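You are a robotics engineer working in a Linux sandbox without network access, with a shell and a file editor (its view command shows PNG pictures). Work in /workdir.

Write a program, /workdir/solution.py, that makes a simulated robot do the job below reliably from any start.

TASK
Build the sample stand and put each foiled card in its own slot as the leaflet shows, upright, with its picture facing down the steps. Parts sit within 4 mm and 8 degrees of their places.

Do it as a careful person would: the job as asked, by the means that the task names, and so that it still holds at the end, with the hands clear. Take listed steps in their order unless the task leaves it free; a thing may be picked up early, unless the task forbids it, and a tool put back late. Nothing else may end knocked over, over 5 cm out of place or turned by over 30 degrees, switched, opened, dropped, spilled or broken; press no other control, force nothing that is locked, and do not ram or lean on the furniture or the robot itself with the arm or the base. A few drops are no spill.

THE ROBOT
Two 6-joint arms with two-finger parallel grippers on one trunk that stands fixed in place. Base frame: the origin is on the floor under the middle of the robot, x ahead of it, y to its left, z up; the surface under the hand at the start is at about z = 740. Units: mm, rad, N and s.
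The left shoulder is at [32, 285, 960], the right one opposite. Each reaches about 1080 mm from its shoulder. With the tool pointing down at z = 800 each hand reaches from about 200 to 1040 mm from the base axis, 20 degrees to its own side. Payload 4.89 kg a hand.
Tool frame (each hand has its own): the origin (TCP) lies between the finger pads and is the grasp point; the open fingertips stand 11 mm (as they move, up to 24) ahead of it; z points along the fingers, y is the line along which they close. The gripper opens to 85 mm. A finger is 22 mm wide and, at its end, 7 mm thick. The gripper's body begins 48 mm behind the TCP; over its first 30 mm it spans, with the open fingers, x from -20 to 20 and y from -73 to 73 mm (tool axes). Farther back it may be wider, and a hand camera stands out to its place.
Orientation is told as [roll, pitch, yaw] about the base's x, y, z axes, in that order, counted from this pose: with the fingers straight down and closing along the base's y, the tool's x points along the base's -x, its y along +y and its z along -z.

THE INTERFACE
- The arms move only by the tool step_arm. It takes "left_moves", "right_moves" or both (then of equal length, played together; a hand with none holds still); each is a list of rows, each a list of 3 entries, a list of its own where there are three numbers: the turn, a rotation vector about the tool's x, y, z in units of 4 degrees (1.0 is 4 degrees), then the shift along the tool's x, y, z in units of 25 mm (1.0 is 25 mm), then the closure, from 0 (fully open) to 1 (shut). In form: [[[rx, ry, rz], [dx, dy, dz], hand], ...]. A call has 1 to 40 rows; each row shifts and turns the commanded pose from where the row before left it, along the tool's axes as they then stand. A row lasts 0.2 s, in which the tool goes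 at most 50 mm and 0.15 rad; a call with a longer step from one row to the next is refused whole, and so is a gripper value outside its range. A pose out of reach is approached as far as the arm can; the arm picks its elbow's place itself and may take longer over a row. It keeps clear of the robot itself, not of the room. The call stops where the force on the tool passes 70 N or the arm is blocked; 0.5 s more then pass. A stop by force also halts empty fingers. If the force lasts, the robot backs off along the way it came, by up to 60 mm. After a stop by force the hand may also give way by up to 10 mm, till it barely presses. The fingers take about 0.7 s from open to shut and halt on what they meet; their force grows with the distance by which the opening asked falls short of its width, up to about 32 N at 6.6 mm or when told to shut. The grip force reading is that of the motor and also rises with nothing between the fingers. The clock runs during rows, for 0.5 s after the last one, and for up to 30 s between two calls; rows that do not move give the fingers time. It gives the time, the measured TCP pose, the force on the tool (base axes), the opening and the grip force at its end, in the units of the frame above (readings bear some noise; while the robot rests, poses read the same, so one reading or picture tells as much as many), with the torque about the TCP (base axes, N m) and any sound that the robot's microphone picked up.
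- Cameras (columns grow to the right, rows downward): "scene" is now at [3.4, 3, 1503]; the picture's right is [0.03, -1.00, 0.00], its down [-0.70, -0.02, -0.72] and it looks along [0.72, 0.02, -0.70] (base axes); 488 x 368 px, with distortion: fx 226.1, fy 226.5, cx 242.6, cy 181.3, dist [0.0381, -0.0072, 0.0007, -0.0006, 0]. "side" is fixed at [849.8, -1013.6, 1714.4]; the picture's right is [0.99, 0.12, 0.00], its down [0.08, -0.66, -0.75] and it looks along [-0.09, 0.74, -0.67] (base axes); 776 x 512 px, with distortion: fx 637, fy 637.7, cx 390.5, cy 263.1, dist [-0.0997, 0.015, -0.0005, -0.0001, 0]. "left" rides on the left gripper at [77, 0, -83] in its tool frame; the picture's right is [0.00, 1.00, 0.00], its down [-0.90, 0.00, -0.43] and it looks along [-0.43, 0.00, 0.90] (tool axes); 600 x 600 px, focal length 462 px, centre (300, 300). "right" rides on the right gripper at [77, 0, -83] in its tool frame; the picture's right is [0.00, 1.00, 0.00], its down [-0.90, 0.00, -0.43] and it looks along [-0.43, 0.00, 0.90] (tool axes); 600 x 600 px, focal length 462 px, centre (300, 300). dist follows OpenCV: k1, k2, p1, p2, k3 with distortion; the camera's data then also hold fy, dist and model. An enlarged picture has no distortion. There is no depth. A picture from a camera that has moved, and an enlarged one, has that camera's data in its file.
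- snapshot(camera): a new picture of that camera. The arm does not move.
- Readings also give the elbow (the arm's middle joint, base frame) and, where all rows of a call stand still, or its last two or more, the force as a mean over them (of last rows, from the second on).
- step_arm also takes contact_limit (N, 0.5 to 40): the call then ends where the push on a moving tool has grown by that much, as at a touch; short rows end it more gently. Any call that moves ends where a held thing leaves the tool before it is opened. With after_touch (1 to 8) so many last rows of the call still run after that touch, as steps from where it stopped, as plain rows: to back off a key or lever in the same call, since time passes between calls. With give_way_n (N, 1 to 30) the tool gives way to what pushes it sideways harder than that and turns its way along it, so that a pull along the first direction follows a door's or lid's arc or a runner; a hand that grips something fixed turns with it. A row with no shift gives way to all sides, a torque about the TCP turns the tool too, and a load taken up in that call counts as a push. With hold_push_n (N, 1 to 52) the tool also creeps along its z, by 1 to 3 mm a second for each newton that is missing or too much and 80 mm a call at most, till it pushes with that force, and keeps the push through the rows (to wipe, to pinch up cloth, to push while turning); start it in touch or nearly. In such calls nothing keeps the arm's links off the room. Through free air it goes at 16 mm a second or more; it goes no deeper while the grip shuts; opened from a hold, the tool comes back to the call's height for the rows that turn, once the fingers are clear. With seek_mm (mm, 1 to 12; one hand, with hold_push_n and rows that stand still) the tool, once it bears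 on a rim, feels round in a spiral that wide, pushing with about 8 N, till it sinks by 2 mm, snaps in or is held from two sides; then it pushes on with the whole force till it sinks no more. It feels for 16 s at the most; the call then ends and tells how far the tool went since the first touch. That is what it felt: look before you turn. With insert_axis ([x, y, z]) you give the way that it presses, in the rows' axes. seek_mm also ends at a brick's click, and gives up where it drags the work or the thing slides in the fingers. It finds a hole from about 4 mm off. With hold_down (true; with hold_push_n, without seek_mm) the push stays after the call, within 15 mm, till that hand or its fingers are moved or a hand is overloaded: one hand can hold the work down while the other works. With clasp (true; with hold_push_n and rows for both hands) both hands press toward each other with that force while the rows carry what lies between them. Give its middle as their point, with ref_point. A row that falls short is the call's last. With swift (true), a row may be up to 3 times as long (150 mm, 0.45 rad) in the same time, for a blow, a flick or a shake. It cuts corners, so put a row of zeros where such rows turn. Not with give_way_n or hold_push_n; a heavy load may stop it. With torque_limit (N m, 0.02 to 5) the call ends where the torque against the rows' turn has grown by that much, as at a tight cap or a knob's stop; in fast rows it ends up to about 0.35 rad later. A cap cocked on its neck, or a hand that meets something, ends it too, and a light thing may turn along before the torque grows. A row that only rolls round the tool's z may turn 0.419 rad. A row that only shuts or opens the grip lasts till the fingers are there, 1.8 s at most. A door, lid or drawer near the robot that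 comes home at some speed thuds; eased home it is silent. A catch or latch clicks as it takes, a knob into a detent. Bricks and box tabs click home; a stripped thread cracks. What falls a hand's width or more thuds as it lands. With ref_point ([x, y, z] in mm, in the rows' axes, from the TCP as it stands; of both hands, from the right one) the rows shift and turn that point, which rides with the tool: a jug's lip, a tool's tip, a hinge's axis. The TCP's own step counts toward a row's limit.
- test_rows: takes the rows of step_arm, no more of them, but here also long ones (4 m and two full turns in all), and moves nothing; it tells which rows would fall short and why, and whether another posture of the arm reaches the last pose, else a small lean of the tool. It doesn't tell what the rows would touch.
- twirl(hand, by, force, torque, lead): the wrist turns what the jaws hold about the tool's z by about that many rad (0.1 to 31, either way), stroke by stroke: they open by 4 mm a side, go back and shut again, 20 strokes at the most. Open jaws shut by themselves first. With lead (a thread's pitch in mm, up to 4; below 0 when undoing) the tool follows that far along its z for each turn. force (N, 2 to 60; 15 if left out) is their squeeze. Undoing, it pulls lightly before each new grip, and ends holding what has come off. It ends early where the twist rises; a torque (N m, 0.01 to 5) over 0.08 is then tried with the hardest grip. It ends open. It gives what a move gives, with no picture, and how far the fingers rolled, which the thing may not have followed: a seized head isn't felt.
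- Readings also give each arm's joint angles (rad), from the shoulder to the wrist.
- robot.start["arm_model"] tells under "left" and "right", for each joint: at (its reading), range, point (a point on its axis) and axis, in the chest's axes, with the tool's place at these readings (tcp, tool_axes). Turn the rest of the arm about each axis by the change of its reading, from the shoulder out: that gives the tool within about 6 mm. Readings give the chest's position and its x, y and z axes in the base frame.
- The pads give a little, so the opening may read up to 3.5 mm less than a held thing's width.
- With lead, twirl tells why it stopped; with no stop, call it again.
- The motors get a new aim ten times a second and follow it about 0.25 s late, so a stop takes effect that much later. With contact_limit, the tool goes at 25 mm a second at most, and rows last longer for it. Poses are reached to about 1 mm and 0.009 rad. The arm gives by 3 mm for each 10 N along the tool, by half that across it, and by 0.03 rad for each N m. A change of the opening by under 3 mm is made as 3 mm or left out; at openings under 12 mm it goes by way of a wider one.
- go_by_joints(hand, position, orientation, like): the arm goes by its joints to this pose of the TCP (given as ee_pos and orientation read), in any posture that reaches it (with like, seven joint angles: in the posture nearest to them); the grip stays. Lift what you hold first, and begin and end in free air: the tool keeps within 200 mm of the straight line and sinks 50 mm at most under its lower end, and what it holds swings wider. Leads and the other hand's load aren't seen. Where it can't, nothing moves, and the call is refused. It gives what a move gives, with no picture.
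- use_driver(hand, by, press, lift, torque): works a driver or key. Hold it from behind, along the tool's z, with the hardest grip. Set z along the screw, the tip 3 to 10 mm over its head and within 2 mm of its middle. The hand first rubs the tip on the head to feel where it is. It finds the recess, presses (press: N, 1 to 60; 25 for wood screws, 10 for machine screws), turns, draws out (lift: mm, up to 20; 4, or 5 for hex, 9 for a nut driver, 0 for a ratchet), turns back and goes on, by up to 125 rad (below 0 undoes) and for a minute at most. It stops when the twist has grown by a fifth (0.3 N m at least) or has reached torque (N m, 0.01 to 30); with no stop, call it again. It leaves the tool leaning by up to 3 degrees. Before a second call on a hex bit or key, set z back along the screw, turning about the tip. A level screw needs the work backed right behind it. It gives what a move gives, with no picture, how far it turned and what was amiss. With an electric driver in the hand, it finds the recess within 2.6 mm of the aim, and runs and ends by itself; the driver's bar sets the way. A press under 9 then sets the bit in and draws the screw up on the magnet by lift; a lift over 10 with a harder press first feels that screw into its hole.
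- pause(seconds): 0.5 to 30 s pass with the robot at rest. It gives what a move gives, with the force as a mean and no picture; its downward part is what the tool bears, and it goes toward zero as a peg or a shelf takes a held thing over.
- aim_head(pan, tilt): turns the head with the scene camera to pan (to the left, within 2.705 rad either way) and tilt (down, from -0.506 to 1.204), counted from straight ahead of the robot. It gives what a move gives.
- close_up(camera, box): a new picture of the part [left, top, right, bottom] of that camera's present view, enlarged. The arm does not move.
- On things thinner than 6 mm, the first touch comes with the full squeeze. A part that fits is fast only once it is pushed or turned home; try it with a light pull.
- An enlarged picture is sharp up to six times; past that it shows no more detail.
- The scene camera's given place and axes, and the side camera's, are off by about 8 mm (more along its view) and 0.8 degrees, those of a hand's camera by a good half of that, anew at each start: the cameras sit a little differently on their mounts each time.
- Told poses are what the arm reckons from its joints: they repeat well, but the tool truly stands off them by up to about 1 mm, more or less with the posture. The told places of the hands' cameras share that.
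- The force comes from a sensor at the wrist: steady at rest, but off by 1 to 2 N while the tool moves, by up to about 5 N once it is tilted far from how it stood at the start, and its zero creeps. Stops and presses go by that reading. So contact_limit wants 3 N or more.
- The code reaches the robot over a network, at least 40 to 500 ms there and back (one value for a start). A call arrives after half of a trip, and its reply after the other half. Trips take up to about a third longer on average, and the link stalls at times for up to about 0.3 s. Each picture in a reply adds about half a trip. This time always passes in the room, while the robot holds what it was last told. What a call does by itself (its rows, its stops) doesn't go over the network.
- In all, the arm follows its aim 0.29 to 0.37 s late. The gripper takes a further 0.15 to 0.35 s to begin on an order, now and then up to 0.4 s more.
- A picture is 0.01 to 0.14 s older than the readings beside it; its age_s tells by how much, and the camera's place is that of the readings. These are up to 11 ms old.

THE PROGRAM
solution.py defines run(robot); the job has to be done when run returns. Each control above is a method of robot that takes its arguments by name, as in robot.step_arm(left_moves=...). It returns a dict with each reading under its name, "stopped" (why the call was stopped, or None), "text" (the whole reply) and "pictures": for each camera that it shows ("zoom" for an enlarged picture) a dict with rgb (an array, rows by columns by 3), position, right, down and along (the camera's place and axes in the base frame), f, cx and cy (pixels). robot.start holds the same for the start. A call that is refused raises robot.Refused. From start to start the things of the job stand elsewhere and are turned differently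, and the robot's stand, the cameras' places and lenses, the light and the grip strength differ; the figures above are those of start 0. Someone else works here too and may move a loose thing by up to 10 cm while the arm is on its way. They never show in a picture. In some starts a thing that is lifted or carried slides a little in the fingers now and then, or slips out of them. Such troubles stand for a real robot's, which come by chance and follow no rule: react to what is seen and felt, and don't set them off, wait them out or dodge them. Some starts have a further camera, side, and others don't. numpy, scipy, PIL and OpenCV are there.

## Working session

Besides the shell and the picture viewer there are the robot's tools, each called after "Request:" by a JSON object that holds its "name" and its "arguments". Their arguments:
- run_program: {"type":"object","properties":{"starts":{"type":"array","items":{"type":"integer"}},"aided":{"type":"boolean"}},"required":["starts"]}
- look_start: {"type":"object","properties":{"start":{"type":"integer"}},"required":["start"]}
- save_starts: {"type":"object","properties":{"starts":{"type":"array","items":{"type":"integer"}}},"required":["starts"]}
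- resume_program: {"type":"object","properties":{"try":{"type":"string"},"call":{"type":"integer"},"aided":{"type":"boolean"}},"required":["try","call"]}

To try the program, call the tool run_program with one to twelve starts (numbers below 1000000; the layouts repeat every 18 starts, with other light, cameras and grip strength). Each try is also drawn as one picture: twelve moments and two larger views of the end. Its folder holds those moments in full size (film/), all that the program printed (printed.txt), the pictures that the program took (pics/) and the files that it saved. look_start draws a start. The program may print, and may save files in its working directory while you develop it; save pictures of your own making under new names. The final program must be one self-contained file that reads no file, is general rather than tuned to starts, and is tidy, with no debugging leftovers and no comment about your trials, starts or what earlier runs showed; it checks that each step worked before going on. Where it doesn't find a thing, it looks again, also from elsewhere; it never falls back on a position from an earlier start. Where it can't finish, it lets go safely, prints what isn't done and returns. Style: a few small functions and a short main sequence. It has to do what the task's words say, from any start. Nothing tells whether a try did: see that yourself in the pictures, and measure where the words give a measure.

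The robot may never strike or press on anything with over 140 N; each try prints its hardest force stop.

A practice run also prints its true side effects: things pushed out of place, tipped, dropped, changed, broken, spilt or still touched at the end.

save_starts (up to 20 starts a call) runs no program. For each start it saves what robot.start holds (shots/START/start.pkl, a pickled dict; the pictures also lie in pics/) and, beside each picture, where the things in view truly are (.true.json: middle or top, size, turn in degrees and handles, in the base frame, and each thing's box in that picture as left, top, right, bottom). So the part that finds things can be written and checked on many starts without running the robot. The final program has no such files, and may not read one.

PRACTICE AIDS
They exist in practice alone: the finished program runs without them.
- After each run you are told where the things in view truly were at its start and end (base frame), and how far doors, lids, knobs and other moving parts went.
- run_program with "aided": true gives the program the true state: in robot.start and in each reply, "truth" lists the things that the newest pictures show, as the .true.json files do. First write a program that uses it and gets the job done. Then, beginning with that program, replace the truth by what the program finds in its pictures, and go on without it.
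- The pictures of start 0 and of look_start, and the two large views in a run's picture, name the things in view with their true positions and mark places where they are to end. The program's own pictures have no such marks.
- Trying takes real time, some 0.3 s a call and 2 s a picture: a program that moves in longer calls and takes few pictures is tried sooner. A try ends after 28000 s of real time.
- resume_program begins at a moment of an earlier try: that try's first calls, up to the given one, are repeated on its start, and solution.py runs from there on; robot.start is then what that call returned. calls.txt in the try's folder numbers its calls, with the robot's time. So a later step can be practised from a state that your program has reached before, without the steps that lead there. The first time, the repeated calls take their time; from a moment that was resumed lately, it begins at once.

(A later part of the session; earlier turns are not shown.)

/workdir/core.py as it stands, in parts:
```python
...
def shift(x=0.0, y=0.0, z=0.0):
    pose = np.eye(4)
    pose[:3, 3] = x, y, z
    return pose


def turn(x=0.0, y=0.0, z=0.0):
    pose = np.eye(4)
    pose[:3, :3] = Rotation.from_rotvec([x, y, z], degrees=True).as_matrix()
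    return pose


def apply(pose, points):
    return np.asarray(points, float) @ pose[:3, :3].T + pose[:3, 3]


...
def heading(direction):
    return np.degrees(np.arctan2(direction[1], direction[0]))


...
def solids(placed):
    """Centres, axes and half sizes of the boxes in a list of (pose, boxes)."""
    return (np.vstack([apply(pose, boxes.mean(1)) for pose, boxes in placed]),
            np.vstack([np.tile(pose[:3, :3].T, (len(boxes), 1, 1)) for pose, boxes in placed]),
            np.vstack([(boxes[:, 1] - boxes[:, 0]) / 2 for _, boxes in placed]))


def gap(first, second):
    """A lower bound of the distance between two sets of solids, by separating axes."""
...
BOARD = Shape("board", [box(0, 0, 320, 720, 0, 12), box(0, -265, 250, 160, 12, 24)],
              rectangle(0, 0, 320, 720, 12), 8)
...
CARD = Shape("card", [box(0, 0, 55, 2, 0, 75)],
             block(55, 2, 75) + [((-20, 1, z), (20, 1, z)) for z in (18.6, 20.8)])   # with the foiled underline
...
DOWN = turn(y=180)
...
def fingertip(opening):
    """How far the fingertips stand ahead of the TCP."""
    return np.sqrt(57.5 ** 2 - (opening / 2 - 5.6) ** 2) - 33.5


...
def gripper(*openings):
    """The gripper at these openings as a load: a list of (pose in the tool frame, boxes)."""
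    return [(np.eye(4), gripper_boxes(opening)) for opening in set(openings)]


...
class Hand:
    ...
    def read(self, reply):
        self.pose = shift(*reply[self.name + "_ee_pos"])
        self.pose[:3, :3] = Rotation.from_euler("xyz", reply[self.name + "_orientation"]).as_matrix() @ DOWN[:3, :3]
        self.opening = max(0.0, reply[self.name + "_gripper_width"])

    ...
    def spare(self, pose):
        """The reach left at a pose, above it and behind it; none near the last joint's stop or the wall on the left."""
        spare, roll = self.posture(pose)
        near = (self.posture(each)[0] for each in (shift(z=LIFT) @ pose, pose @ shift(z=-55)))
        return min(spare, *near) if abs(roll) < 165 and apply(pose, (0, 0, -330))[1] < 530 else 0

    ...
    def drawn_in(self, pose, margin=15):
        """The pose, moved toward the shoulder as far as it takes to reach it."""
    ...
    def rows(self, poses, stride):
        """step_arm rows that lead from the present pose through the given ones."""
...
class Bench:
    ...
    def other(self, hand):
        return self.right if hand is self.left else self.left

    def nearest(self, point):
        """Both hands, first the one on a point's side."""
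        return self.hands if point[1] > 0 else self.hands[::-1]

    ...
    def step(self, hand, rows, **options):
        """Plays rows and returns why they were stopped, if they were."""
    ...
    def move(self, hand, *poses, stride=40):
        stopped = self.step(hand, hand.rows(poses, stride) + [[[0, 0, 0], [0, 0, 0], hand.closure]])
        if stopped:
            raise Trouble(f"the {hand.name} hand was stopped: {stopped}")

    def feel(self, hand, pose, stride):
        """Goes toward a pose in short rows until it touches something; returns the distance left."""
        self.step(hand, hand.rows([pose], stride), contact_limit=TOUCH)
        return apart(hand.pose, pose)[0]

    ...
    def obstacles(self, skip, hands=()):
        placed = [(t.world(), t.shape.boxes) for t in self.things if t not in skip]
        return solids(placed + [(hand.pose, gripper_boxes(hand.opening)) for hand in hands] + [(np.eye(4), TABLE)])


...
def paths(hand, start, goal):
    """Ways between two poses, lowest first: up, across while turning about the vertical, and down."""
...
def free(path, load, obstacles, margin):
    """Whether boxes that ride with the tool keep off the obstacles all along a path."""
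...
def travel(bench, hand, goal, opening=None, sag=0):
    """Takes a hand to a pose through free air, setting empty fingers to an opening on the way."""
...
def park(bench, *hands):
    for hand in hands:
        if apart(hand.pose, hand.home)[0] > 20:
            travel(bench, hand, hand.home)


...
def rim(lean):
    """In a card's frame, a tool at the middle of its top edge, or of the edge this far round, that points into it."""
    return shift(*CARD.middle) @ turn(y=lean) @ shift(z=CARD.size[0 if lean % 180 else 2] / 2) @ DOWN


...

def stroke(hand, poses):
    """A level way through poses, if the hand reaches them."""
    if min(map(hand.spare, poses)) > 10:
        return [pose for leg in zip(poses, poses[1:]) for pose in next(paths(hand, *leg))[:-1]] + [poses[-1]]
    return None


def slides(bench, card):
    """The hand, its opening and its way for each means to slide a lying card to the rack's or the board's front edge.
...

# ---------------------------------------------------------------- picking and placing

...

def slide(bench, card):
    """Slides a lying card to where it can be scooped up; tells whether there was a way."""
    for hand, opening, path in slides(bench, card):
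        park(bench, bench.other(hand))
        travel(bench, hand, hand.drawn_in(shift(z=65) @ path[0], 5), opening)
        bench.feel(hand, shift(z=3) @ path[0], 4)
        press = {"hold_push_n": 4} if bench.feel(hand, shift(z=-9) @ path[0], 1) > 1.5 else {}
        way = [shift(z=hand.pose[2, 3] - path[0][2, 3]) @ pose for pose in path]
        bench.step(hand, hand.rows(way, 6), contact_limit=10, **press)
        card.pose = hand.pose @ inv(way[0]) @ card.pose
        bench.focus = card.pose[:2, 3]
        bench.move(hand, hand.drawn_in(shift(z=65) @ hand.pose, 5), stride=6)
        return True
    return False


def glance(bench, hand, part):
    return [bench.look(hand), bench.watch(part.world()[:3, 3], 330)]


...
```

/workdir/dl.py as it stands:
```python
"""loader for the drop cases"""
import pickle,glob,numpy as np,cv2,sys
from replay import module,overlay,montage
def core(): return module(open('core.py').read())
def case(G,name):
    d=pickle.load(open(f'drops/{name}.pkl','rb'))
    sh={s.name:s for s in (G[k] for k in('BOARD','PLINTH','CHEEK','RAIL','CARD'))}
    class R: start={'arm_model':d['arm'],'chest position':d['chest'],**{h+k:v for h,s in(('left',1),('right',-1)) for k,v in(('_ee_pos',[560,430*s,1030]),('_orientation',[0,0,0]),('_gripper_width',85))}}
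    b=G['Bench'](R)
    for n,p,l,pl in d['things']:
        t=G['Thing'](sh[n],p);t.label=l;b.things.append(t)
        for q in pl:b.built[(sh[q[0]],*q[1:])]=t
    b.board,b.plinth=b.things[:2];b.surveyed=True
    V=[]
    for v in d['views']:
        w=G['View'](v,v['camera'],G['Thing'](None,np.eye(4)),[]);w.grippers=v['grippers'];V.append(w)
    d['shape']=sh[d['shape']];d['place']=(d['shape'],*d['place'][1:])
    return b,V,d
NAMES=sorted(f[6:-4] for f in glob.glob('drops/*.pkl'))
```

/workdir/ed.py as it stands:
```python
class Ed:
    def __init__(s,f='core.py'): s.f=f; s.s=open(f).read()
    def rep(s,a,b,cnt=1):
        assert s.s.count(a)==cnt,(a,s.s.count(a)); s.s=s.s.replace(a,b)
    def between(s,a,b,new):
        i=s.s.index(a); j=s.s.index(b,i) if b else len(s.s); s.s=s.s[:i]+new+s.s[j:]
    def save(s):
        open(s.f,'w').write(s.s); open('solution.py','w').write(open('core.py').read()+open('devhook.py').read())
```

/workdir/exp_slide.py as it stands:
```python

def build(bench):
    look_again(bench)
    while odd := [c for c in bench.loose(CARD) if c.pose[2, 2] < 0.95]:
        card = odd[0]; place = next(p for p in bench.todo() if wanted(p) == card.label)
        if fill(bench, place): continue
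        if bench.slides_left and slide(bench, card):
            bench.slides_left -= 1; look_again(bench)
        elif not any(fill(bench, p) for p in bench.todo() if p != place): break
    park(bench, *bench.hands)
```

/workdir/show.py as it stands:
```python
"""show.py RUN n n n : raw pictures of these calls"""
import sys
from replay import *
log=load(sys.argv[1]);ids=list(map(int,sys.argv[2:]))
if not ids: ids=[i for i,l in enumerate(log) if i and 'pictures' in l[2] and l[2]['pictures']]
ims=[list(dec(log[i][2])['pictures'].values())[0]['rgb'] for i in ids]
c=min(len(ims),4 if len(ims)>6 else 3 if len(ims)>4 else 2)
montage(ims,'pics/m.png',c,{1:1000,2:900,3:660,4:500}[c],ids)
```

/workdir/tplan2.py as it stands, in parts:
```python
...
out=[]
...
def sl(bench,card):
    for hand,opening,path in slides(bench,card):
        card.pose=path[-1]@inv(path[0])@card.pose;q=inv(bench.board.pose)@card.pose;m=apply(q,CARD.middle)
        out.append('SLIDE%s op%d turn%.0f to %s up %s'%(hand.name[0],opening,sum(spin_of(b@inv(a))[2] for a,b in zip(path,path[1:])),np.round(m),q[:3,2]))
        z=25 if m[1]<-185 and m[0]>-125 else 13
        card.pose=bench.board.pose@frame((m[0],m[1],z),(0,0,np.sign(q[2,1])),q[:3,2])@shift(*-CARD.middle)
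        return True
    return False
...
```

```bash
cd /workdir; grep -nE "SLID|Setback|AGAIN card|SCOOP|HANDOVER|Not done|lacking|PLAN|FLIP|STOP|Trace|Error" runs/032*/printed.txt | cut -c1-200 | head -70
```

```text
15:AGAIN card ('cream', 'star') [ 903.43 -333.37  789.8 ] normal [-1.    0.   -0.01] up [-0.01  0.    1.  ]
16:AGAIN card ('black', 'flower') [ 887.57 -246.08  765.36] normal [-0.  0.  1.] up [ 1. -0.  0.]
17:AGAIN card ('blue', 'wreath') [ 908.18 -157.1   897.75] normal [-1.    0.03  0.  ] up [ 0. -0.  1.]
18:AGAIN lacking [] built 11
20:   #22 STOP stopped in row 11 (right hand): touch
22:SLID True [ 887.57 -246.08  765.36] [89.96  0.19 89.84] -> [ 737.11 -290.18  764.61] [89.57  0.04 89.61] up [ 1.   -0.01  0.01]
34:AGAIN card ('cream', 'star') [ 903.58 -333.29  790.42] normal [-1.    0.01 -0.01] up [-0.01  0.01  1.  ]
35:AGAIN card ('blue', 'wreath') [ 907.53 -157.5   898.05] normal [-1.    0.03 -0.01] up [-0.01  0.    1.  ]
36:AGAIN card ('black', 'flower') [ 842.42 -229.52  765.66] normal [ 0. -0.  1.] up [ 0.86 -0.5  -0.  ]
37:AGAIN lacking [] built 11
39:   #46 STOP stopped in row 11 (right hand): touch
41:SLID True [ 842.42 -229.52  765.66] [90.22 -0.   59.75] -> [ 738.63 -288.95  764.46] [89.62 -0.25 90.01] up [1.   0.   0.01]
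53:AGAIN card ('cream', 'star') [ 903.03 -333.28  791.14] normal [-1.    0.01 -0.02] up [-0.02  0.01  1.  ]
54:AGAIN card ('blue', 'wreath') [ 907.37 -157.46  898.04] normal [-1.    0.03 -0.02] up [-0.02  0.    1.  ]
55:AGAIN card ('black', 'flower') [ 765.53 -232.47  765.68] normal [-0. -0.  1.] up [ 0.88 -0.47  0.  ]
56:AGAIN lacking [] built 11
58:   #70 STOP stopped in row 11 (right hand): touch
60:   #71 STOP stopped in row 13 (right hand): touch
61:SLID True [ 765.53 -232.47  765.68] [89.96 -0.03 62.18] -> [ 764.8  -231.56  767.68] [90.17 -0.86 23.73] up [ 0.4  -0.92 -0.  ]
73:AGAIN card ('cream', 'star') [ 903.11 -333.2   791.48] normal [-1.    0.   -0.03] up [-0.03  0.01  1.  ]
74:AGAIN card ('blue', 'wreath') [ 907.77 -157.79  898.  ] normal [-1.    0.04 -0.01] up [-0.01  0.    1.  ]
75:AGAIN card ('black', 'flower') [ 766.64 -230.8   766.04] normal [ 0.   -0.01  1.  ] up [ 0.63 -0.77 -0.01]
76:AGAIN lacking [] built 11
78:   #94 STOP stopped in row 11 (right hand): touch
80:   #95 STOP stopped in row 10 (right hand): touch
81:SLID True [ 766.64 -230.8   766.04] [90.38 -0.12 39.29] -> [ 767.03 -231.37  766.04] [90.19 -0.13 22.53] up [ 0.38 -0.92 -0.  ]
91:AGAIN card ('cream', 'star') [ 903.13 -333.28  791.4 ] normal [-1.    0.01 -0.02] up [-0.02  0.01  1.  ]
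92:AGAIN card ('blue', 'wreath') [ 907.66 -157.29  898.  ] normal [-1.    0.03 -0.02] up [-0.02  0.    1.  ]
93:AGAIN card ('black', 'flower') [ 766.62 -231.08  765.71] normal [-0. -0.  1.] up [ 0.47 -0.88  0.  ]
94:AGAIN lacking [] built 11
95:PLAN card ('blue', 'wreath') [ 908.32 -157.32  860.51] right tool z [ 0.03  0.71 -0.71] x [-0.01 -0.71 -0.71] tips [ 0.  0. 35.] dir [ 0.71  0.   -0.71] spare 67
113:PLAN card ('cream', 'star') [ 904.02 -333.65  753.91] right tool z [ 0.03  0.49 -0.87] x [ 0.   -0.87 -0.49] tips [ 0.  0. 24.] dir [ 0.5   0.   -0.87] spare 80
127:   #155 STOP stopped in row 13 (right hand): touch
```

```bash
cd /workdir && python3 - <<'E'
from ed import Ed
e=Ed()
e.between('def stroke(','# ---------------------------------------------------------------- picking and placing','''def drags(bench, card):
    """The hand, its opening and its way for each means to drag a lying card toward the rack's or the board's front."""
    others, middle = bench.obstacles([card]), apply(card.pose, CARD.middle)
    x, y, z = apply(inv(bench.board.pose), middle)
    front, lanes = (-114, (-265, -300, -230)) if abs(x) < 125 and abs(y + 265) < 80 else (-149, (y, y - 50, y + 50))
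    now = shift(*middle) @ turn(z=heading(card.pose[:2, 2]))
    for along, lean, lane, yaw, hand in itertools.product((0, 25, -25), (0, 90, -90, 180), lanes, (90, -90, 0, 180),
                                                          bench.nearest(middle)):
        opening = 48 if yaw % 180 and not along else 30
        press = shift(along, 0, fingertip(opening) + 2) @ turn(z=yaw) @ DOWN
        start, goal = now @ press, bench.board.pose @ shift(front + abs(along), lane, z) @ turn(z=180 + lean) @ press
        load = gripper(opening) + [(inv(start) @ shift(z=2) @ card.pose, CARD.boxes)]
        for path in itertools.islice(paths(hand, start, goal), 3 * (min(map(hand.spare, (start, goal))) > 10)):
            if abs(lane) < 335 and free(path, load, others, 0):
                yield hand, opening, path


def pokes(bench, card):
    """The hand, its opening and its way for each means to push a tilted card off what it leans on, downhill first."""
    others, board = bench.obstacles([card]), bench.board.pose
    edges = sorted((card.pose @ rim(lean) for lean in (0, 90, -90, 180)), key=lambda edge: edge[2, 2])
    for edge, length, along, lean, yaw, z, hand in itertools.product(
            edges[:3], (70, 40), (0, 20, -20), (0, 25, -25), (0, 180, 90, -90), (15, 27, 33), bench.nearest(card.pose[:, 3])):
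        spot, opening = apply(edge, (along, 0, 0)), 8 if yaw % 180 else 30
        behind = shift(*spot[:2], board[2, 3] + z + abs(lean) / 5) @ turn(z=heading(edge[:2, 2])) @ shift(-18)
        start = behind @ turn(z=yaw) @ turn(y=lean) @ shift(z=fingertip(opening)) @ DOWN
        push = shift(*length * behind[:3, 0])
        load = gripper(opening) + [(inv(start) @ shift(z=5) @ card.pose, CARD.boxes)]
        if (board[2, 3] + z < spot[2] + 3 and min(hand.spare(start), hand.spare(push @ start)) > 10
                and (abs(apply(inv(board) @ push @ card.pose, CARD.middle)[:2]) < BOARD.size[:2] / 2 - 8).all()
                and gap(solids(load[:1]), solids(load[1:])) > 0 and free([start, start, push @ start], load, others, 1.5)):
            yield hand, opening, [start, push @ start]


''')
e.between('def slide(bench, card):','def glance(','''def slide(bench, card):
    """Slides a card toward where it lies flat and can be scooped up; tells whether there was a way."""
    tilt = np.degrees(np.arccos(abs(card.pose[2, 1])))
    for hand, opening, path in itertools.chain(pokes(bench, card) if tilt > 6 else (), drags(bench, card) if tilt < 45 else ()):
        park(bench, bench.other(hand))
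        travel(bench, hand, hand.drawn_in(shift(z=65) @ path[0], 5), opening)
        bench.feel(hand, shift(z=6) @ path[0], 4)
        press = {"hold_push_n": 5} if bench.feel(hand, shift(z=-10) @ path[0], 1) > 1.5 else {}
        way = [shift(z=hand.pose[2, 3] - path[0][2, 3]) @ pose for pose in path]
        bench.step(hand, hand.rows([hand.pose] * 3 + way, 6), contact_limit=12, **press)
        card.pose = hand.pose @ inv(way[0]) @ card.pose
        bench.focus = card.pose[:2, 3]
        bench.move(hand, hand.drawn_in(shift(z=65) @ hand.pose, 5), stride=6)
        return True
    return False


''')
e.save()
s=open('tplan2.py').read()
s=s.replace("for hand,opening,path in slides(bench,card):","for hand,opening,path in itertools.chain(pokes(bench,card) if abs(card.pose[2,1])<0.9945 else (),drags(bench,card)):")
s=s.replace("out.append('SLIDE%s op%d","out.append('from %s z %s'%(np.round(apply(inv(bench.board.pose),path[0][:3,3])),path[0][:3,2]));out.append('SLIDE%s op%d")
open('tplan2.py','w').write(s)
E
timeout 550 python3 tplan2.py 013_1 016_1 2>&1 | cut -c1-700
```

```text
013_1 ca:r(0,0,58 d0.0,0.0,-1.0)tilt0 | ca:r | ca:r | ca:r | ca:r | ca:r | ca:r | ca:r | from [ -93. -114.   54.] z [ 0.42 -0.02 -0.91] SLIDEr op8 turn0 to [-78.   1.  28.] up [-0.93  0.05 -0.37] LEFT ['blue star card of step 1'] 14s
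016_1 ca:r(0,0,35 d0.7,0.0,-0.7)tilt45 | ca:r | from [  35. -221.   49.] z [ 0.  0. -1.] SLIDEr op48 turn-180 to [-114. -265.   26.] up [-1.  0.  0.] SCOOPr(0,0,51 d0.0,0.0,-1.0)[ 0.91 -0.   -0.42][-0.  1. -0.] HOl(18,0,43 d-1.0,0.0,-0.3) HOr(0,0,23 d0.4,0.0,-0.9) | 2s
```

```bash
cd /workdir && python3 - <<'E'
from ed import Ed
e=Ed()
e.between('def pokes(','# ---------------------------------------------------------------- picking and placing','''def pokes(bench, card):
    """The hand, its opening and its way for each means to push a tilted card, high up, off what it leans on."""
    others, board = bench.obstacles([card]), bench.board.pose
    downhill = card.pose[:2, 1] * np.sign(card.pose[2, 1]) / norm(card.pose[:2, 1])
    spots = [card.pose @ rim(lean) @ shift(along) for lean in (0, 90, -90, 180) for along in (0, 20, -20)]
    spots = sorted((spot for spot in spots if spot[2, 2] < -spot[:2, 2] @ downhill * -0.1 + 0.05), key=lambda spot: -spot[2, 3])
    for spot, length, lean, yaw, z, hand in itertools.product(
            spots, (70, 40), (0, 25, -25), (0, 180, 90, -90), (15, 27, 33), bench.nearest(card.pose[:, 3])):
        opening = 8 if yaw % 180 else 30
        behind = shift(*spot[:2, 3], board[2, 3] + z + abs(lean) / 5) @ turn(z=heading(spot[:2, 2])) @ shift(-18)
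        start = behind @ turn(z=yaw) @ turn(y=lean) @ shift(z=fingertip(opening)) @ DOWN
        way = behind[:2, 0] + downhill / 2
        push = shift(*length * way / norm(way))
        load = gripper(opening) + [(inv(start) @ shift(z=5) @ card.pose, CARD.boxes)]
        if (board[2, 3] + z < spot[2, 3] + 3 and min(hand.spare(start), hand.spare(push @ start)) > 10
                and (abs(apply(inv(board) @ push @ card.pose, CARD.middle)[:2]) < BOARD.size[:2] / 2 - 8).all()
                and gap(solids(load[:1]), solids(load[1:])) > 0 and free([start, start, push @ start], load, others, 1.5)):
            yield hand, opening, [start, push @ start]


''')
e.rep("if spot[2, 2] < -spot[:2, 2] @ downhill * -0.1 + 0.05)","if spot[:2, 2] @ downhill > -0.3)")
e.save()
E
timeout 550 python3 tplan2.py 013_1 2>&1 | cut -c1-700;  python3 mkstate.py 013_start2021:167 016_start2018:298 024_start3020:443 exp_slide.py
```

```text
013_1 ca:r(0,0,58 d0.0,0.0,-1.0)tilt0 | ca:r | ca:r | ca:r | ca:r | ca:r | ca:r | ca:r | from [-70. -24.  60.] z [ 0.42 -0.02 -0.91] SLIDEr op8 turn0 to [-114. -130.   28.] up [-0.93  0.05 -0.37] from [-114. -130.   36.] z [-0. -0. -1.] SLIDEr op48 turn3 to [-149. -130.   13.] up [-1.  0.  0.] SCOOPr(0,0,51 d0.0,0.0,-1.0)[ 0.91 -0.   -0.42][-0. -1.  0.] HOl(-0,0,28 d-0.9,0.0,-0.5) HOr(0,0,58 d0.0,0.0,-1.0) | 9s
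167 t 358.9 built 5 held []
298 t 613.6 built 11 held []
443 t 882.7 built 13 held []
```

Request:
{"name": "resume_program", "arguments": {"try": "013_start2021", "call": 167}}

```text
start 2021: the program ran to its end; ended at 1122 s after 316 calls; force stops 0; side effects: none; picture: runs/033_start2021/film.png
truly, at the start (base frame, mm): stepped cheek middle [720.0, 305.0, 798.0], turned -90.0 degrees; stepped cheek middle [886.0, 305.0, 798.0], turned -90.0 degrees; card rail middle [908.0, 264.0, 761.0], turned 174.0 degrees; flower sample middle [753.0, -333.0, 789.0], turned -90.0 degrees; star sample middle [853.0, -247.0, 789.0], turned -90.0 degrees; wreath sample middle [703.0, -247.0, 789.0], turned -90.0 degrees; card rail middle [803.0, 185.0, 761.0], turned 0.0 degrees; star sample middle [803.0, -333.0, 789.0], turned -90.0 degrees; wreath sample middle [903.0, -247.0, 789.0], turned -90.0 degrees; flower sample middle [703.0, -333.0, 789.0], turned -90.0 degrees; card rail middle [803.0, 130.0, 761.0], turned 0.0 degrees; wreath sample middle [803.0, -247.0, 789.0], turned -90.0 degrees; flower sample middle [753.0, -247.0, 789.0], turned -90.0 degrees; star sample middle [853.0, -333.0, 789.0], turned -90.0 degrees; stand plinth middle [813.0, -45.0, 761.0], turned -90.0 degrees; work board middle [803.0, -25.0, 752.0], turned -90.0 degrees
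truly, at the end (base frame, mm): stepped cheek middle [813.0, -150.0, 806.0], turned -90.0 degrees; stepped cheek middle [813.0, 60.0, 806.0], turned -90.0 degrees; card rail middle [857.0, -45.0, 851.0], turned 90.0 degrees; flower sample middle [770.0, 18.0, 833.0], turned -90.0 degrees; star sample middle [708.0, -125.0, 764.0], turned -78.0 degrees; wreath sample middle [770.0, -109.0, 833.0], turned -90.0 degrees; card rail middle [770.0, -46.0, 799.0], turned 90.0 degrees; star sample middle [814.0, 18.0, 859.0], turned -90.0 degrees; wreath sample middle [811.0, -45.0, 859.0], turned -90.0 degrees; flower sample middle [815.0, -109.0, 859.0], turned -90.0 degrees; card rail middle [813.0, -45.0, 825.0], turned 90.0 degrees; wreath sample middle [858.0, 19.0, 885.0], turned -90.0 degrees; flower sample middle [858.0, -45.0, 885.0], turned -90.0 degrees; star sample middle [857.0, -109.0, 885.0], turned -90.0 degrees; folded blue t-shirt middle [824.0, 475.0, 771.0], turned -89.0 degrees; folded blue t-shirt middle [823.0, 466.0, 750.0], turned -91.0 degrees
-0.06 | 0.22 -0.03
   #311 feel went [-0.1  0.1 -8.7] left 0.72 F [0.8, -0.9, 0.3] T [0.12, 0.12, 0.0] miss 0.08 | 0.32 0.07
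   #312 grip 14 -> 14.0  0.0 N  F [0.5, -0.7, 0.2]
   #315 fit(2 views) card 0.90 d=-0.16 -0.32 0.19 -0.18 -0.04 0.14 | rail 0.98 d=0.29 0.21 -0.09 0.05 -0.08 0.01 | cam 0.00 d=0.03 -0.01 -0.01 0.03 0.03 0.01
   SEATED cream star card of step 3 True 0.40 mm 0.19 deg [ 857.49 -109.28  887.09]
The stand is built and all nine cards are in their slots.



                                                                                                                                                                                                                                                                                                                                                                                                                                                                                                                                                                                                                                                                                                                                                                                                                                                                                                                                                                                                                                                                                                                                                                                                                                                                                                                                                                                                                                                                                                                                                                                                                                                                                                                                                                                                                                                                                                                                                                                                                                                                                
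cpu 222.5 calls 317
```

```bash
cd /workdir; grep -nE "SLID|Setback|AGAIN card \('blue|SCOOP|HANDOVER|Not done|lacking|PLAN|FLIP|STOP|Trace|Error" runs/033*/printed.txt | cut -c1-200 | head -60
```

```text
15:AGAIN card ('blue', 'wreath') [ 802.57 -247.03  789.79] normal [-1.    0.    0.02] up [0.02 0.   1.  ]
17:AGAIN card ('blue', 'flower') [ 702.48 -332.9   790.55] normal [-1. -0.  0.] up [ 0. -0.  1.]
23:AGAIN card ('blue', 'star') [722.28 -94.12 767.59] normal [ 0.37 -0.02 -0.93] up [-0.93  0.05 -0.37]
24:AGAIN lacking [] built 5
26:   #22 STOP stopped in row 13 (right hand): touch
28:SLID True [722.28 -94.12 767.59] [-111.66    0.06   86.94] -> [ 692.4  -154.41  758.88] [-111.58   -0.09   86.94] up [-0.93  0.05 -0.37]
40:AGAIN card ('blue', 'wreath') [ 802.87 -247.06  789.27] normal [-1.   -0.01  0.02] up [0.02 0.   1.  ]
42:AGAIN card ('blue', 'flower') [ 702.6  -333.02  790.62] normal [-1.  0.  0.] up [ 0. -0.  1.]
48:AGAIN card ('blue', 'star') [721.97 -95.78 767.52] normal [ 0.37 -0.02 -0.93] up [-0.93  0.04 -0.37]
49:AGAIN lacking [] built 5
51:   #46 STOP stopped in row 13 (right hand): touch
53:SLID True [721.97 -95.78 767.52] [-111.51    0.13   87.56] -> [ 692.3  -156.66  758.4 ] [-111.72   -0.23   87.67] up [-0.93  0.04 -0.37]
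65:AGAIN card ('blue', 'wreath') [ 802.87 -247.15  788.39] normal [-1.   -0.    0.03] up [ 0.03 -0.    1.  ]
67:AGAIN card ('blue', 'flower') [ 702.46 -333.07  790.48] normal [-1.    0.    0.01] up [ 0.01 -0.    1.  ]
73:AGAIN card ('blue', 'star') [721.42 -99.07 767.37] normal [ 0.37 -0.01 -0.93] up [-0.93  0.02 -0.37]
74:AGAIN lacking [] built 5
76:   #70 STOP stopped in row 13 (right hand): touch
78:   #71 STOP stopped in row 15 (right hand): touch
79:SLID True [721.42 -99.07 767.37] [-111.63    0.22   88.46] -> [ 699.92 -144.23  763.19] [-112.07   -0.3    89.06] up [-0.93  0.02 -0.38]
91:AGAIN card ('blue', 'wreath') [ 803.14 -247.14  788.49] normal [-1.   -0.    0.01] up [0.01 0.   1.  ]
93:AGAIN card ('blue', 'flower') [ 702.74 -333.22  790.37] normal [-1. -0.  0.] up [ 0. -0.  1.]
99:AGAIN card ('blue', 'star') [ 711.01 -125.15  766.  ] normal [ 0.29 -0.02 -0.96] up [-0.93 -0.24 -0.27]
100:AGAIN lacking [] built 5
102:   #94 STOP stopped in row 6 (right hand): touch
104:SLID True [ 711.01 -125.15  766.  ] [-105.92    5.2   103.1 ] -> [ 654.34 -124.4   751.9 ] [-106.2     4.79   88.48] up [-0.96  0.   -0.28]
116:AGAIN card ('blue', 'wreath') [ 803.14 -247.3   789.49] normal [-1.    0.    0.01] up [0.01 0.   1.  ]
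118:AGAIN card ('blue', 'flower') [ 702.74 -333.18  790.4 ] normal [-1. -0.  0.] up [ 0. -0.  1.]
124:AGAIN card ('blue', 'star') [ 707.31 -124.91  765.47] normal [ 0.28 -0.02 -0.96] up [-0.94 -0.21 -0.27]
125:AGAIN lacking [] built 5
126:PLAN card ('cream', 'flower') [ 769.97 -214.96  765.35] right tool z [-0.   -0.01 -1.  ] x [ 0.01 -1.    0.01] tips [ 0.  0. 58.] dir [ 0.  0. -1.] spare 161
140:   #133 STOP stopped in row 13 (right hand): touch
145:PLAN card ('black', 'wreath') [ 702.55 -247.12  753.11] right tool z [-0.  0. -1.] x [-0. -1. -0.] tips [ 0.  0. 19.] dir [ 0.  0. -1.] spare 246
159:   #155 STOP stopped in row 13 (right hand): touch
164:PLAN card ('black', 'star') [ 802.64 -333.23  753.13] right tool z [-0.    0.13 -0.99] x [-0.   -0.99 -0.13] tips [ 0.  0. 20.] dir [ 0.13  0.   -0.99] spare 169
182:PLAN card ('cream', 'wreath') [ 902.89 -247.3   753.03] right tool z [-0. -0. -1.] x [-0. -1.  0.] tips [ 0.  0. 19.] dir [ 0.  0. -1.] spare 52
195:   #198 STOP stopped in row 10 (right hand): touch
206:   #210 STOP stopped in row 12 (right hand): touch
218:   #223 STOP stopped in row 13 (right hand): touch
223:PLAN card ('blue', 'flower') [ 702.74 -333.11  752.9 ] right tool z [-0.  0. -1.] x [ 0. -1. -0.] tips [ 0.  0. 19.] dir [ 0.  0. -1.] spare 265
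237:   #245 STOP stopped in row 12 (right hand): touch
242:PLAN card ('blue', 'wreath') [ 802.68 -247.36  751.99] right tool z [-0.01  0.38 -0.92] x [-0.01 -0.92 -0.38] tips [ 0.  0. 23.] dir [ 0.38  0.   -0.92] spare 169
256:   #267 STOP stopped in row 14 (right hand): touch
261:PLAN card ('black', 'flower') [ 752.39 -247.21  752.54] right tool z [-0.01  0.26 -0.97] x [ 0.   -0.97 -0.26] tips [ 0.  0. 21.] dir [ 0.26  0.   -0.97] spare 213
275:   #289 STOP stopped in row 13 (right hand): touch
280:PLAN card ('cream', 'star') [ 853.31 -333.52  751.25] right tool z [-0.01 -0.   -1.  ] x [-0.01 -1.    0.  ] tips [ 0.  0. 19.] dir [ 0.  0. -1.] spare 114
```

```bash
cd /workdir && python3 - <<'E'
from ed import Ed
e=Ed()
e.rep("if (board[2, 3] + z < spot[2, 3] + 3 and min(","if (behind[2, 3] < spot[2, 3] + 2 and min(")
e.save()
E
python3 mkstate.py 015_start2022:266 024_start3020:443 exp_slide.py
```

```text
266 t 536.5 built 9 held []
443 t 882.7 built 13 held []
```

Request:
{"name": "resume_program", "arguments": {"try": "024_start3020", "call": 443}}

```text
start 3020: the program ran to its end; ended at 1028 s after 64 calls; force stops 0; side effects: none; picture: runs/034_start3020/film.png
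truly, at the start (base frame, mm): stepped cheek middle [770.0, 305.0, 798.0], turned -90.0 degrees; stepped cheek middle [936.0, 305.0, 798.0], turned -90.0 degrees; card rail middle [853.0, 240.0, 761.0], turned 0.0 degrees; flower sample middle [803.0, -333.0, 789.0], turned -90.0 degrees; star sample middle [903.0, -247.0, 789.0], turned -90.0 degrees; wreath sample middle [753.0, -247.0, 789.0], turned -90.0 degrees; card rail middle [1007.0, -91.0, 761.0], turned 106.0 degrees; star sample middle [853.0, -333.0, 789.0], turned -90.0 degrees; wreath sample middle [953.0, -247.0, 789.0], turned -90.0 degrees; flower sample middle [753.0, -333.0, 789.0], turned -90.0 degrees; card rail middle [748.0, 81.0, 761.0], turned 93.0 degrees; wreath sample middle [853.0, -247.0, 789.0], turned -90.0 degrees; flower sample middle [803.0, -247.0, 789.0], turned -90.0 degrees; star sample middle [903.0, -333.0, 789.0], turned -90.0 degrees; stand plinth middle [863.0, -45.0, 761.0], turned -90.0 degrees; work board middle [853.0, -25.0, 752.0], turned -90.0 degrees
truly, at the end (base frame, mm): stepped cheek middle [863.0, -150.0, 806.0], turned -90.0 degrees; stepped cheek middle [863.0, 60.0, 806.0], turned -90.0 degrees; card rail middle [863.0, -45.0, 825.0], turned -90.0 degrees; flower sample middle [818.0, 18.0, 833.0], turned -90.0 degrees; star sample middle [819.0, -46.0, 833.0], turned -90.0 degrees; wreath sample middle [819.0, -110.0, 833.0], turned -90.0 degrees; card rail middle [906.0, -46.0, 851.0], turned 90.0 degrees; star sample middle [863.0, 18.0, 859.0], turned -89.0 degrees; wreath sample middle [863.0, -45.0, 859.0], turned -90.0 degrees; flower sample middle [861.0, -109.0, 859.0], turned -90.0 degrees; card rail middle [819.0, -46.0, 799.0], turned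 -90.0 degrees; wreath sample middle [908.0, 18.0, 885.0], turned -90.0 degrees; flower sample middle [908.0, -46.0, 885.0], turned -90.0 degrees; star sample middle [906.0, -109.0, 885.0], turned -90.0 degrees; folded blue t-shirt middle [874.0, 475.0, 771.0], turned -89.0 degrees; folded blue t-shirt middle [873.0, 466.0, 750.0], turned -91.0 degrees
0.48 | -0.46 -0.60
   #59 feel went [-0.4  0.1 -8.4] left 1.73 F [-0.3, -0.5, 3.3] T [-0.01, -0.04, 0.0] miss 0.45 | -0.17 -0.33
   #60 grip 14 -> 14.1  0.1 N  F [-0.1, -1.0, 0.4]
   #63 fit(2 views) card 0.84 d=-0.04 0.01 -0.11 -0.22 0.08 0.15 | rail 0.95 d=-0.17 0.13 0.28 0.05 -0.08 0.08 | cam 0.00 d=0.05 -0.02 -0.13 0.03 0.04 0.00
   SEATED cream star card of step 3 True 0.64 mm 0.24 deg [ 906.36 -109.8   886.17]
The stand is built and all nine cards are in their slots.



                                                                                                                                                                                                                                                                                                                                                                                                                                                                                                                                                                                                                                                                                                                                                                                                                                                                                                                                                                                                                                                                                                                                                                                                                                                                                                                                                                                                                                                                                                                                                                                                                            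                                                                                                                                                                                                                                                                                                                                                                                                                                                    
cpu 12.5 calls 65
```

Request:
{"name": "resume_program", "arguments": {"try": "015_start2022", "call": 266}}

```text
start 2022: the program ran to its end; ended at 892 s after 131 calls; force stops 0; side effects: none; picture: runs/035_start2022/film.png
truly, at the start (base frame, mm): stepped cheek middle [720.0, 255.0, 798.0], turned -90.0 degrees; stepped cheek middle [886.0, 255.0, 798.0], turned -90.0 degrees; card rail middle [803.0, 190.0, 761.0], turned 0.0 degrees; flower sample middle [753.0, -383.0, 789.0], turned -90.0 degrees; star sample middle [853.0, -297.0, 789.0], turned -90.0 degrees; wreath sample middle [703.0, -297.0, 789.0], turned -90.0 degrees; card rail middle [821.0, 139.0, 761.0], turned 177.0 degrees; star sample middle [803.0, -383.0, 789.0], turned -90.0 degrees; wreath sample middle [903.0, -297.0, 789.0], turned -90.0 degrees; flower sample middle [703.0, -383.0, 789.0], turned -90.0 degrees; card rail middle [803.0, 80.0, 761.0], turned 0.0 degrees; wreath sample middle [803.0, -297.0, 789.0], turned -90.0 degrees; flower sample middle [753.0, -297.0, 789.0], turned -90.0 degrees; star sample middle [853.0, -383.0, 789.0], turned -90.0 degrees; work board middle [803.0, -75.0, 752.0], turned -90.0 degrees; stand plinth middle [813.0, -95.0, 761.0], turned -90.0 degrees
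truly, at the end (base frame, mm): stepped cheek middle [813.0, -200.0, 806.0], turned -90.0 degrees; stepped cheek middle [813.0, 10.0, 806.0], turned -90.0 degrees; card rail middle [770.0, -96.0, 799.0], turned 90.0 degrees; flower sample middle [770.0, -32.0, 833.0], turned -90.0 degrees; star sample middle [770.0, -95.0, 833.0], turned -90.0 degrees; wreath sample middle [770.0, -160.0, 833.0], turned -90.0 degrees; card rail middle [858.0, -96.0, 851.0], turned -90.0 degrees; star sample middle [813.0, -31.0, 859.0], turned -90.0 degrees; wreath sample middle [854.0, -278.0, 765.0], turned -90.0 degrees; flower sample middle [841.0, -305.0, 768.0], turned -90.0 degrees; card rail middle [814.0, -96.0, 825.0], turned 90.0 degrees; wreath sample middle [800.0, -297.0, 789.0], turned -90.0 degrees; flower sample middle [858.0, -96.0, 885.0], turned -90.0 degrees; star sample middle [859.0, -160.0, 885.0], turned -90.0 degrees; folded blue t-shirt middle [824.0, 425.0, 771.0], turned -89.0 degrees; folded blue t-shirt middle [823.0, 416.0, 750.0], turned -91.0 degrees
 #127 grip 14 -> 14.0  0.1 N  F [0.0, -0.5, 0.4]
   #130 fit(2 views) card 0.72 d=0.51 1.00 0.42 -0.06 0.06 0.22 | rail 0.87 d=0.21 0.35 -0.21 -0.09 -0.10 0.13 | cam 0.00 d=0.05 -0.00 -0.02 0.01 0.06 0.00
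   SEATED cream star card of step 3 True 1.45 mm 0.26 deg [ 856.87 -159.98  887.47]
SLID False [ 854.4  -277.41  766.28] [90.96 -0.1  90.28] -> [ 854.4  -277.41  766.28] [90.96 -0.1  90.28] up [ 1.    0.   -0.02]
The stand is built and all nine cards are in their slots.



                                                                                                                                                                                                                                                                                                                                                                                                                                                                                                                                                                                                                                                                                                                                                                                                                                                                                                                                                                                                                                                                                                                                                                                                                                                                                                                                                                                                                                                                                                                                                                                                                                                                                                                                                                                                                                                                                                                                                                                                                                                                                
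cpu 283.7 calls 132
```

```bash
cd /workdir; for r in 034 035; do grep -nE "SLID|Setback|AGAIN card|SCOOP|HANDOVER|Not done|lacking|PLAN|FLIP|Trace|Error" runs/$r*/printed.txt | cut -c1-200 | head -50; done
```

```text
12:AGAIN card ('cream', 'star') [ 904.06 -261.69  791.39] normal [-1.    0.    0.08] up [-0. -1.  0.]
13:AGAIN lacking [] built 13
14:PLAN card ('cream', 'star') [ 904.23 -224.2   791.32] right tool z [-0.05  0.71 -0.71] x [0.06 0.71 0.7 ] tips [-0.  0. 57.] dir [-0.71  0.   -0.71] spare 52
18:HANDOVER from tips [ 0. -0. 56.] dir [-0.71  0.   -0.71] to left tips [-18.   0.  18.] dir [-0.97  0.    0.26]
23:HANDOVER from tips [-19.   0.  18.] dir [-0.97  0.    0.26] to right tips [ 0.  0. 40.] dir [ 0.26  0.   -0.97]
85:AGAIN card ('cream', 'star') [ 853.08 -383.02  789.89] normal [-1.  0. -0.] up [-0.  0.  1.]
86:AGAIN card ('blue', 'flower') [ 775.01 -300.13  834.9 ] normal [-0.2   0.    0.98] up [0.98 0.04 0.2 ]
87:AGAIN card ('black', 'flower') [ 750.76 -297.13  777.02] normal [-1.    0.01 -0.07] up [-0.07  0.    1.  ]
88:AGAIN lacking [('cream', 'wreath'), ('blue', 'wreath')] built 9
89:PLAN card ('blue', 'flower') SCOOP right tool z [ 0.91  0.03 -0.42] x [-0.04  1.   -0.01] tips [-0.  0. 24.] dir [-0.  0.  1.] spare 383 [ 751.58 -300.76  865.2 ]
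96:Setback: the card is not in the grip.
128:AGAIN card ('cream', 'star') [ 853.16 -383.16  789.81] normal [-1.   -0.   -0.01] up [-0.01  0.    1.  ]
129:AGAIN card ('black', 'flower') [ 752.46 -296.91  789.59] normal [-1. -0.  0.] up [ 0. -0.  1.]
130:AGAIN card ('blue', 'flower') [ 841.08 -304.97  767.37] normal [-0.01 -0.    1.  ] up [ 1.   -0.    0.01]
131:AGAIN card ('cream', 'wreath') [ 854.36 -277.48  766.46] normal [0.02 0.   1.  ] up [ 1.    0.   -0.02]
132:AGAIN lacking [('blue', 'wreath')] built 9
133:SLID False [ 841.08 -304.97  767.37] [89.24 -0.26 89.93] -> [ 841.08 -304.97  767.37] [89.24 -0.26 89.93] up [ 1.   -0.    0.01]
134:PLAN card ('black', 'flower') [ 752.29 -296.88  752.09] right tool z [-0.  0. -1.] x [ 0. -1. -0.] tips [ 0.  0. 19.] dir [ 0.  0. -1.] spare 209
158:SLID True [ 841.08 -304.97  767.37] [89.24 -0.26 89.93] -> [ 834.82 -306.34  769.37] [89.24 -0.49 83.71] up [ 0.99 -0.11  0.01]
186:AGAIN card ('cream', 'star') [ 853.06 -383.    790.02] normal [-1.    0.   -0.01] up [-0.01  0.    1.  ]
187:AGAIN card ('cream', 'wreath') [ 854.4  -277.41  766.28] normal [ 0.02 -0.    1.  ] up [ 1.    0.   -0.02]
188:AGAIN card ('blue', 'flower') [ 841.21 -304.79  767.53] normal [-0. -0.  1.] up [1. 0. 0.]
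189:AGAIN lacking [('blue', 'wreath')] built 10
190:SLID False [ 854.4  -277.41  766.28] [90.96 -0.1  90.28] -> [ 854.4  -277.41  766.28] [90.96 -0.1  90.28] up [ 1.    0.   -0.02]
191:PLAN card ('cream', 'star') [ 853.28 -383.05  752.52] right tool z [ 0.01 -0.   -1.  ] x [-0. -1.  0.] tips [ 0.  0. 19.] dir [ 0.  0. -1.] spare 122
221:SLID False [ 854.4  -277.41  766.28] [90.96 -0.1  90.28] -> [ 854.4  -277.41  766.28] [90.96 -0.1  90.28] up [ 1.    0.   -0.02]
```

```bash
cd /workdir && sed -n 97,132p runs/035*/printed.txt | cut -c1-160; python3 - <<'E'
import pickle,glob,numpy as np
log=pickle.load(open(glob.glob('runs/035*')[0]+'/log.pkl','rb'))
print([(i,n[0]) for i,(n,k,r) in enumerate(log[:110]) if n!='step_arm'])
E
```

```text
   #28 grip 10 -> 9.9  0.0 N  F [-1.1, -1.7, -0.7]
   #34 fit(2 views) plinth 0.90 d=0.01 -0.03 -0.08 0.04 0.11 0.01 | 0.90 0.94 0.99 0.99 0.95 0.99 0.99 1.00 0.98 0.98
   SEATED rail of step 3 True 0.70 mm 0.14 deg [856.36 -95.57 851.09]
   SEATED cream flower card of step 1 True 0.35 mm 0.77 deg [768.16 -31.77 834.14]
   SEATED blue star card of step 1 True 0.72 mm 0.55 deg [768.43 -94.88 834.38]
   SEATED black wreath card of step 1 True 0.95 mm 2.06 deg [ 767.83 -159.4   834.16]
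   SEATED black star card of step 2 True 1.28 mm 0.58 deg [811.34 -31.08 859.24]
   #49 fit(10 views) card 0.78 d=-0.11 -0.18 -0.07 -0.16 -0.05 0.37 | card 0.20 d=0.94 -0.37 -2.25 -0.04 -0.21 1.05 | card 0.64 d=0.16 -0.72 -0.07 1.64 0.13 0.3
   #49 search(10 views) card 0.86 d=1.74 0.21 -1.42 1.72 0.24 1.76
   #49 search(10 views) card 0.85 d=-0.01 0.29 0.00 0.49 0.03 -0.05
   #49 fit(10 views) card 0.89 d=-0.02 -0.33 0.40 0.27 -0.04 0.01
   #49 search(10 views) card 0.68 d=1.85 1.68 1.94 -1.46 -3.45 2.38
   #49 search(10 views) card 0.67 d=-0.08 0.63 -1.62 1.27 -0.11 -0.16
   #49 search(10 views) card 0.69 d=1.65 1.82 1.59 -2.41 -3.41 2.67
   #49 search(10 views) card 0.74 d=-0.12 -0.71 2.88 3.07 -0.25 0.43
   #49 search(10 views) card 0.86 d=1.66 -4.73 -3.66 -5.33 3.23 -3.83
   #49 search(10 views) card 0.84 d=0.00 -0.02 -0.00 -0.02 -0.00 0.05
   #49 search(10 views) card 0.17 d=-4.00 11.85 6.51 21.17 -2.03 -0.51
   #49 search(10 views) card 0.21 d=0.99 2.19 1.63 -9.16 0.31 1.39
   #49 search(10 views) card 0.15 d=0.69 8.98 2.28 -8.85 -1.10 0.15
   #49 search(10 views) card 0.21 d=-7.30 -1.00 9.63 -0.91 -0.79 2.02
   #49 search(10 views) card 0.18 d=3.19 1.48 -1.16 -1.72 1.66 2.35
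   #49 search(10 views) card 0.16 d=-5.32 -7.01 0.84 -0.67 -0.76 -5.71
   #49 search(10 views) card 0.28 d=-3.34 -9.37 0.78 2.39 -1.52 2.29
   #49 search(10 views) card 0.31 d=0.10 -2.70 0.27 -5.26 -0.36 2.69
   #49 search(10 views) card 0.23 d=0.06 -0.73 11.13 -1.97 0.68 -0.53
   #49 search(10 views) card 0.18 d=-3.42 5.80 -0.39 -6.45 1.95 6.46
   #49 search(10 views) card 0.27 d=-0.38 0.16 1.59 -9.97 2.54 2.61
   #49 search(10 views) card 0.31 d=-0.43 -3.54 -1.32 -0.26 -1.97 -2.92
   #49 search(10 views) card 0.15 d=2.94 -0.70 -0.48 -1.62 -1.70 -2.79
   #49 search(10 views) card 0.22 d=3.58 -9.29 2.32 6.78 0.79 5.10
AGAIN card ('cream', 'star') [ 853.16 -383.16  789.81] normal [-1.   -0.   -0.01] up [-0.01  0.    1.  ]
AGAIN card ('black', 'flower') [ 752.46 -296.91  789.59] normal [-1. -0.  0.] up [ 0. -0.  1.]
AGAIN card ('blue', 'flower') [ 841.08 -304.97  767.37] normal [-0.01 -0.    1.  ] up [ 1.   -0.    0.01]
AGAIN card ('cream', 'wreath') [ 854.36 -277.48  766.46] normal [0.02 0.   1.  ] up [ 1.    0.   -0.02]
AGAIN lacking [('blue', 'wreath')] built 9
[(0, 's'), (2, 's'), (4, 'c'), (6, 's'), (8, 's'), (10, 's'), (12, 's'), (14, 's'), (16, 's'), (18, 'c'), (19, 'c'), (32, 's'), (34, 'c'), (36, 's'), (38, 's'), (40, 's'), (42, 's'), (44, 's'), (46, 's'), (48, 'c'), (49, 'c'), (51, 's'), (57, 's'), (58, 'c'), (61, 's'), (62, 'c'), (70, 's'), (71, 'c'), (78, 's'), (80, 'c'), (82, 's'), (84, 's'), (86, 's'), (88, 's'), (90, 's'), (92, 's'), (94, 'c'), (95, 'c'), (97, 's'), (103, 's'), (104, 'c'), (107, 's'), (108, 'c')]
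```

```bash
cd /workdir && python3 show.py 035 36 38 40 42 44 46
```

```text
(no output)
```

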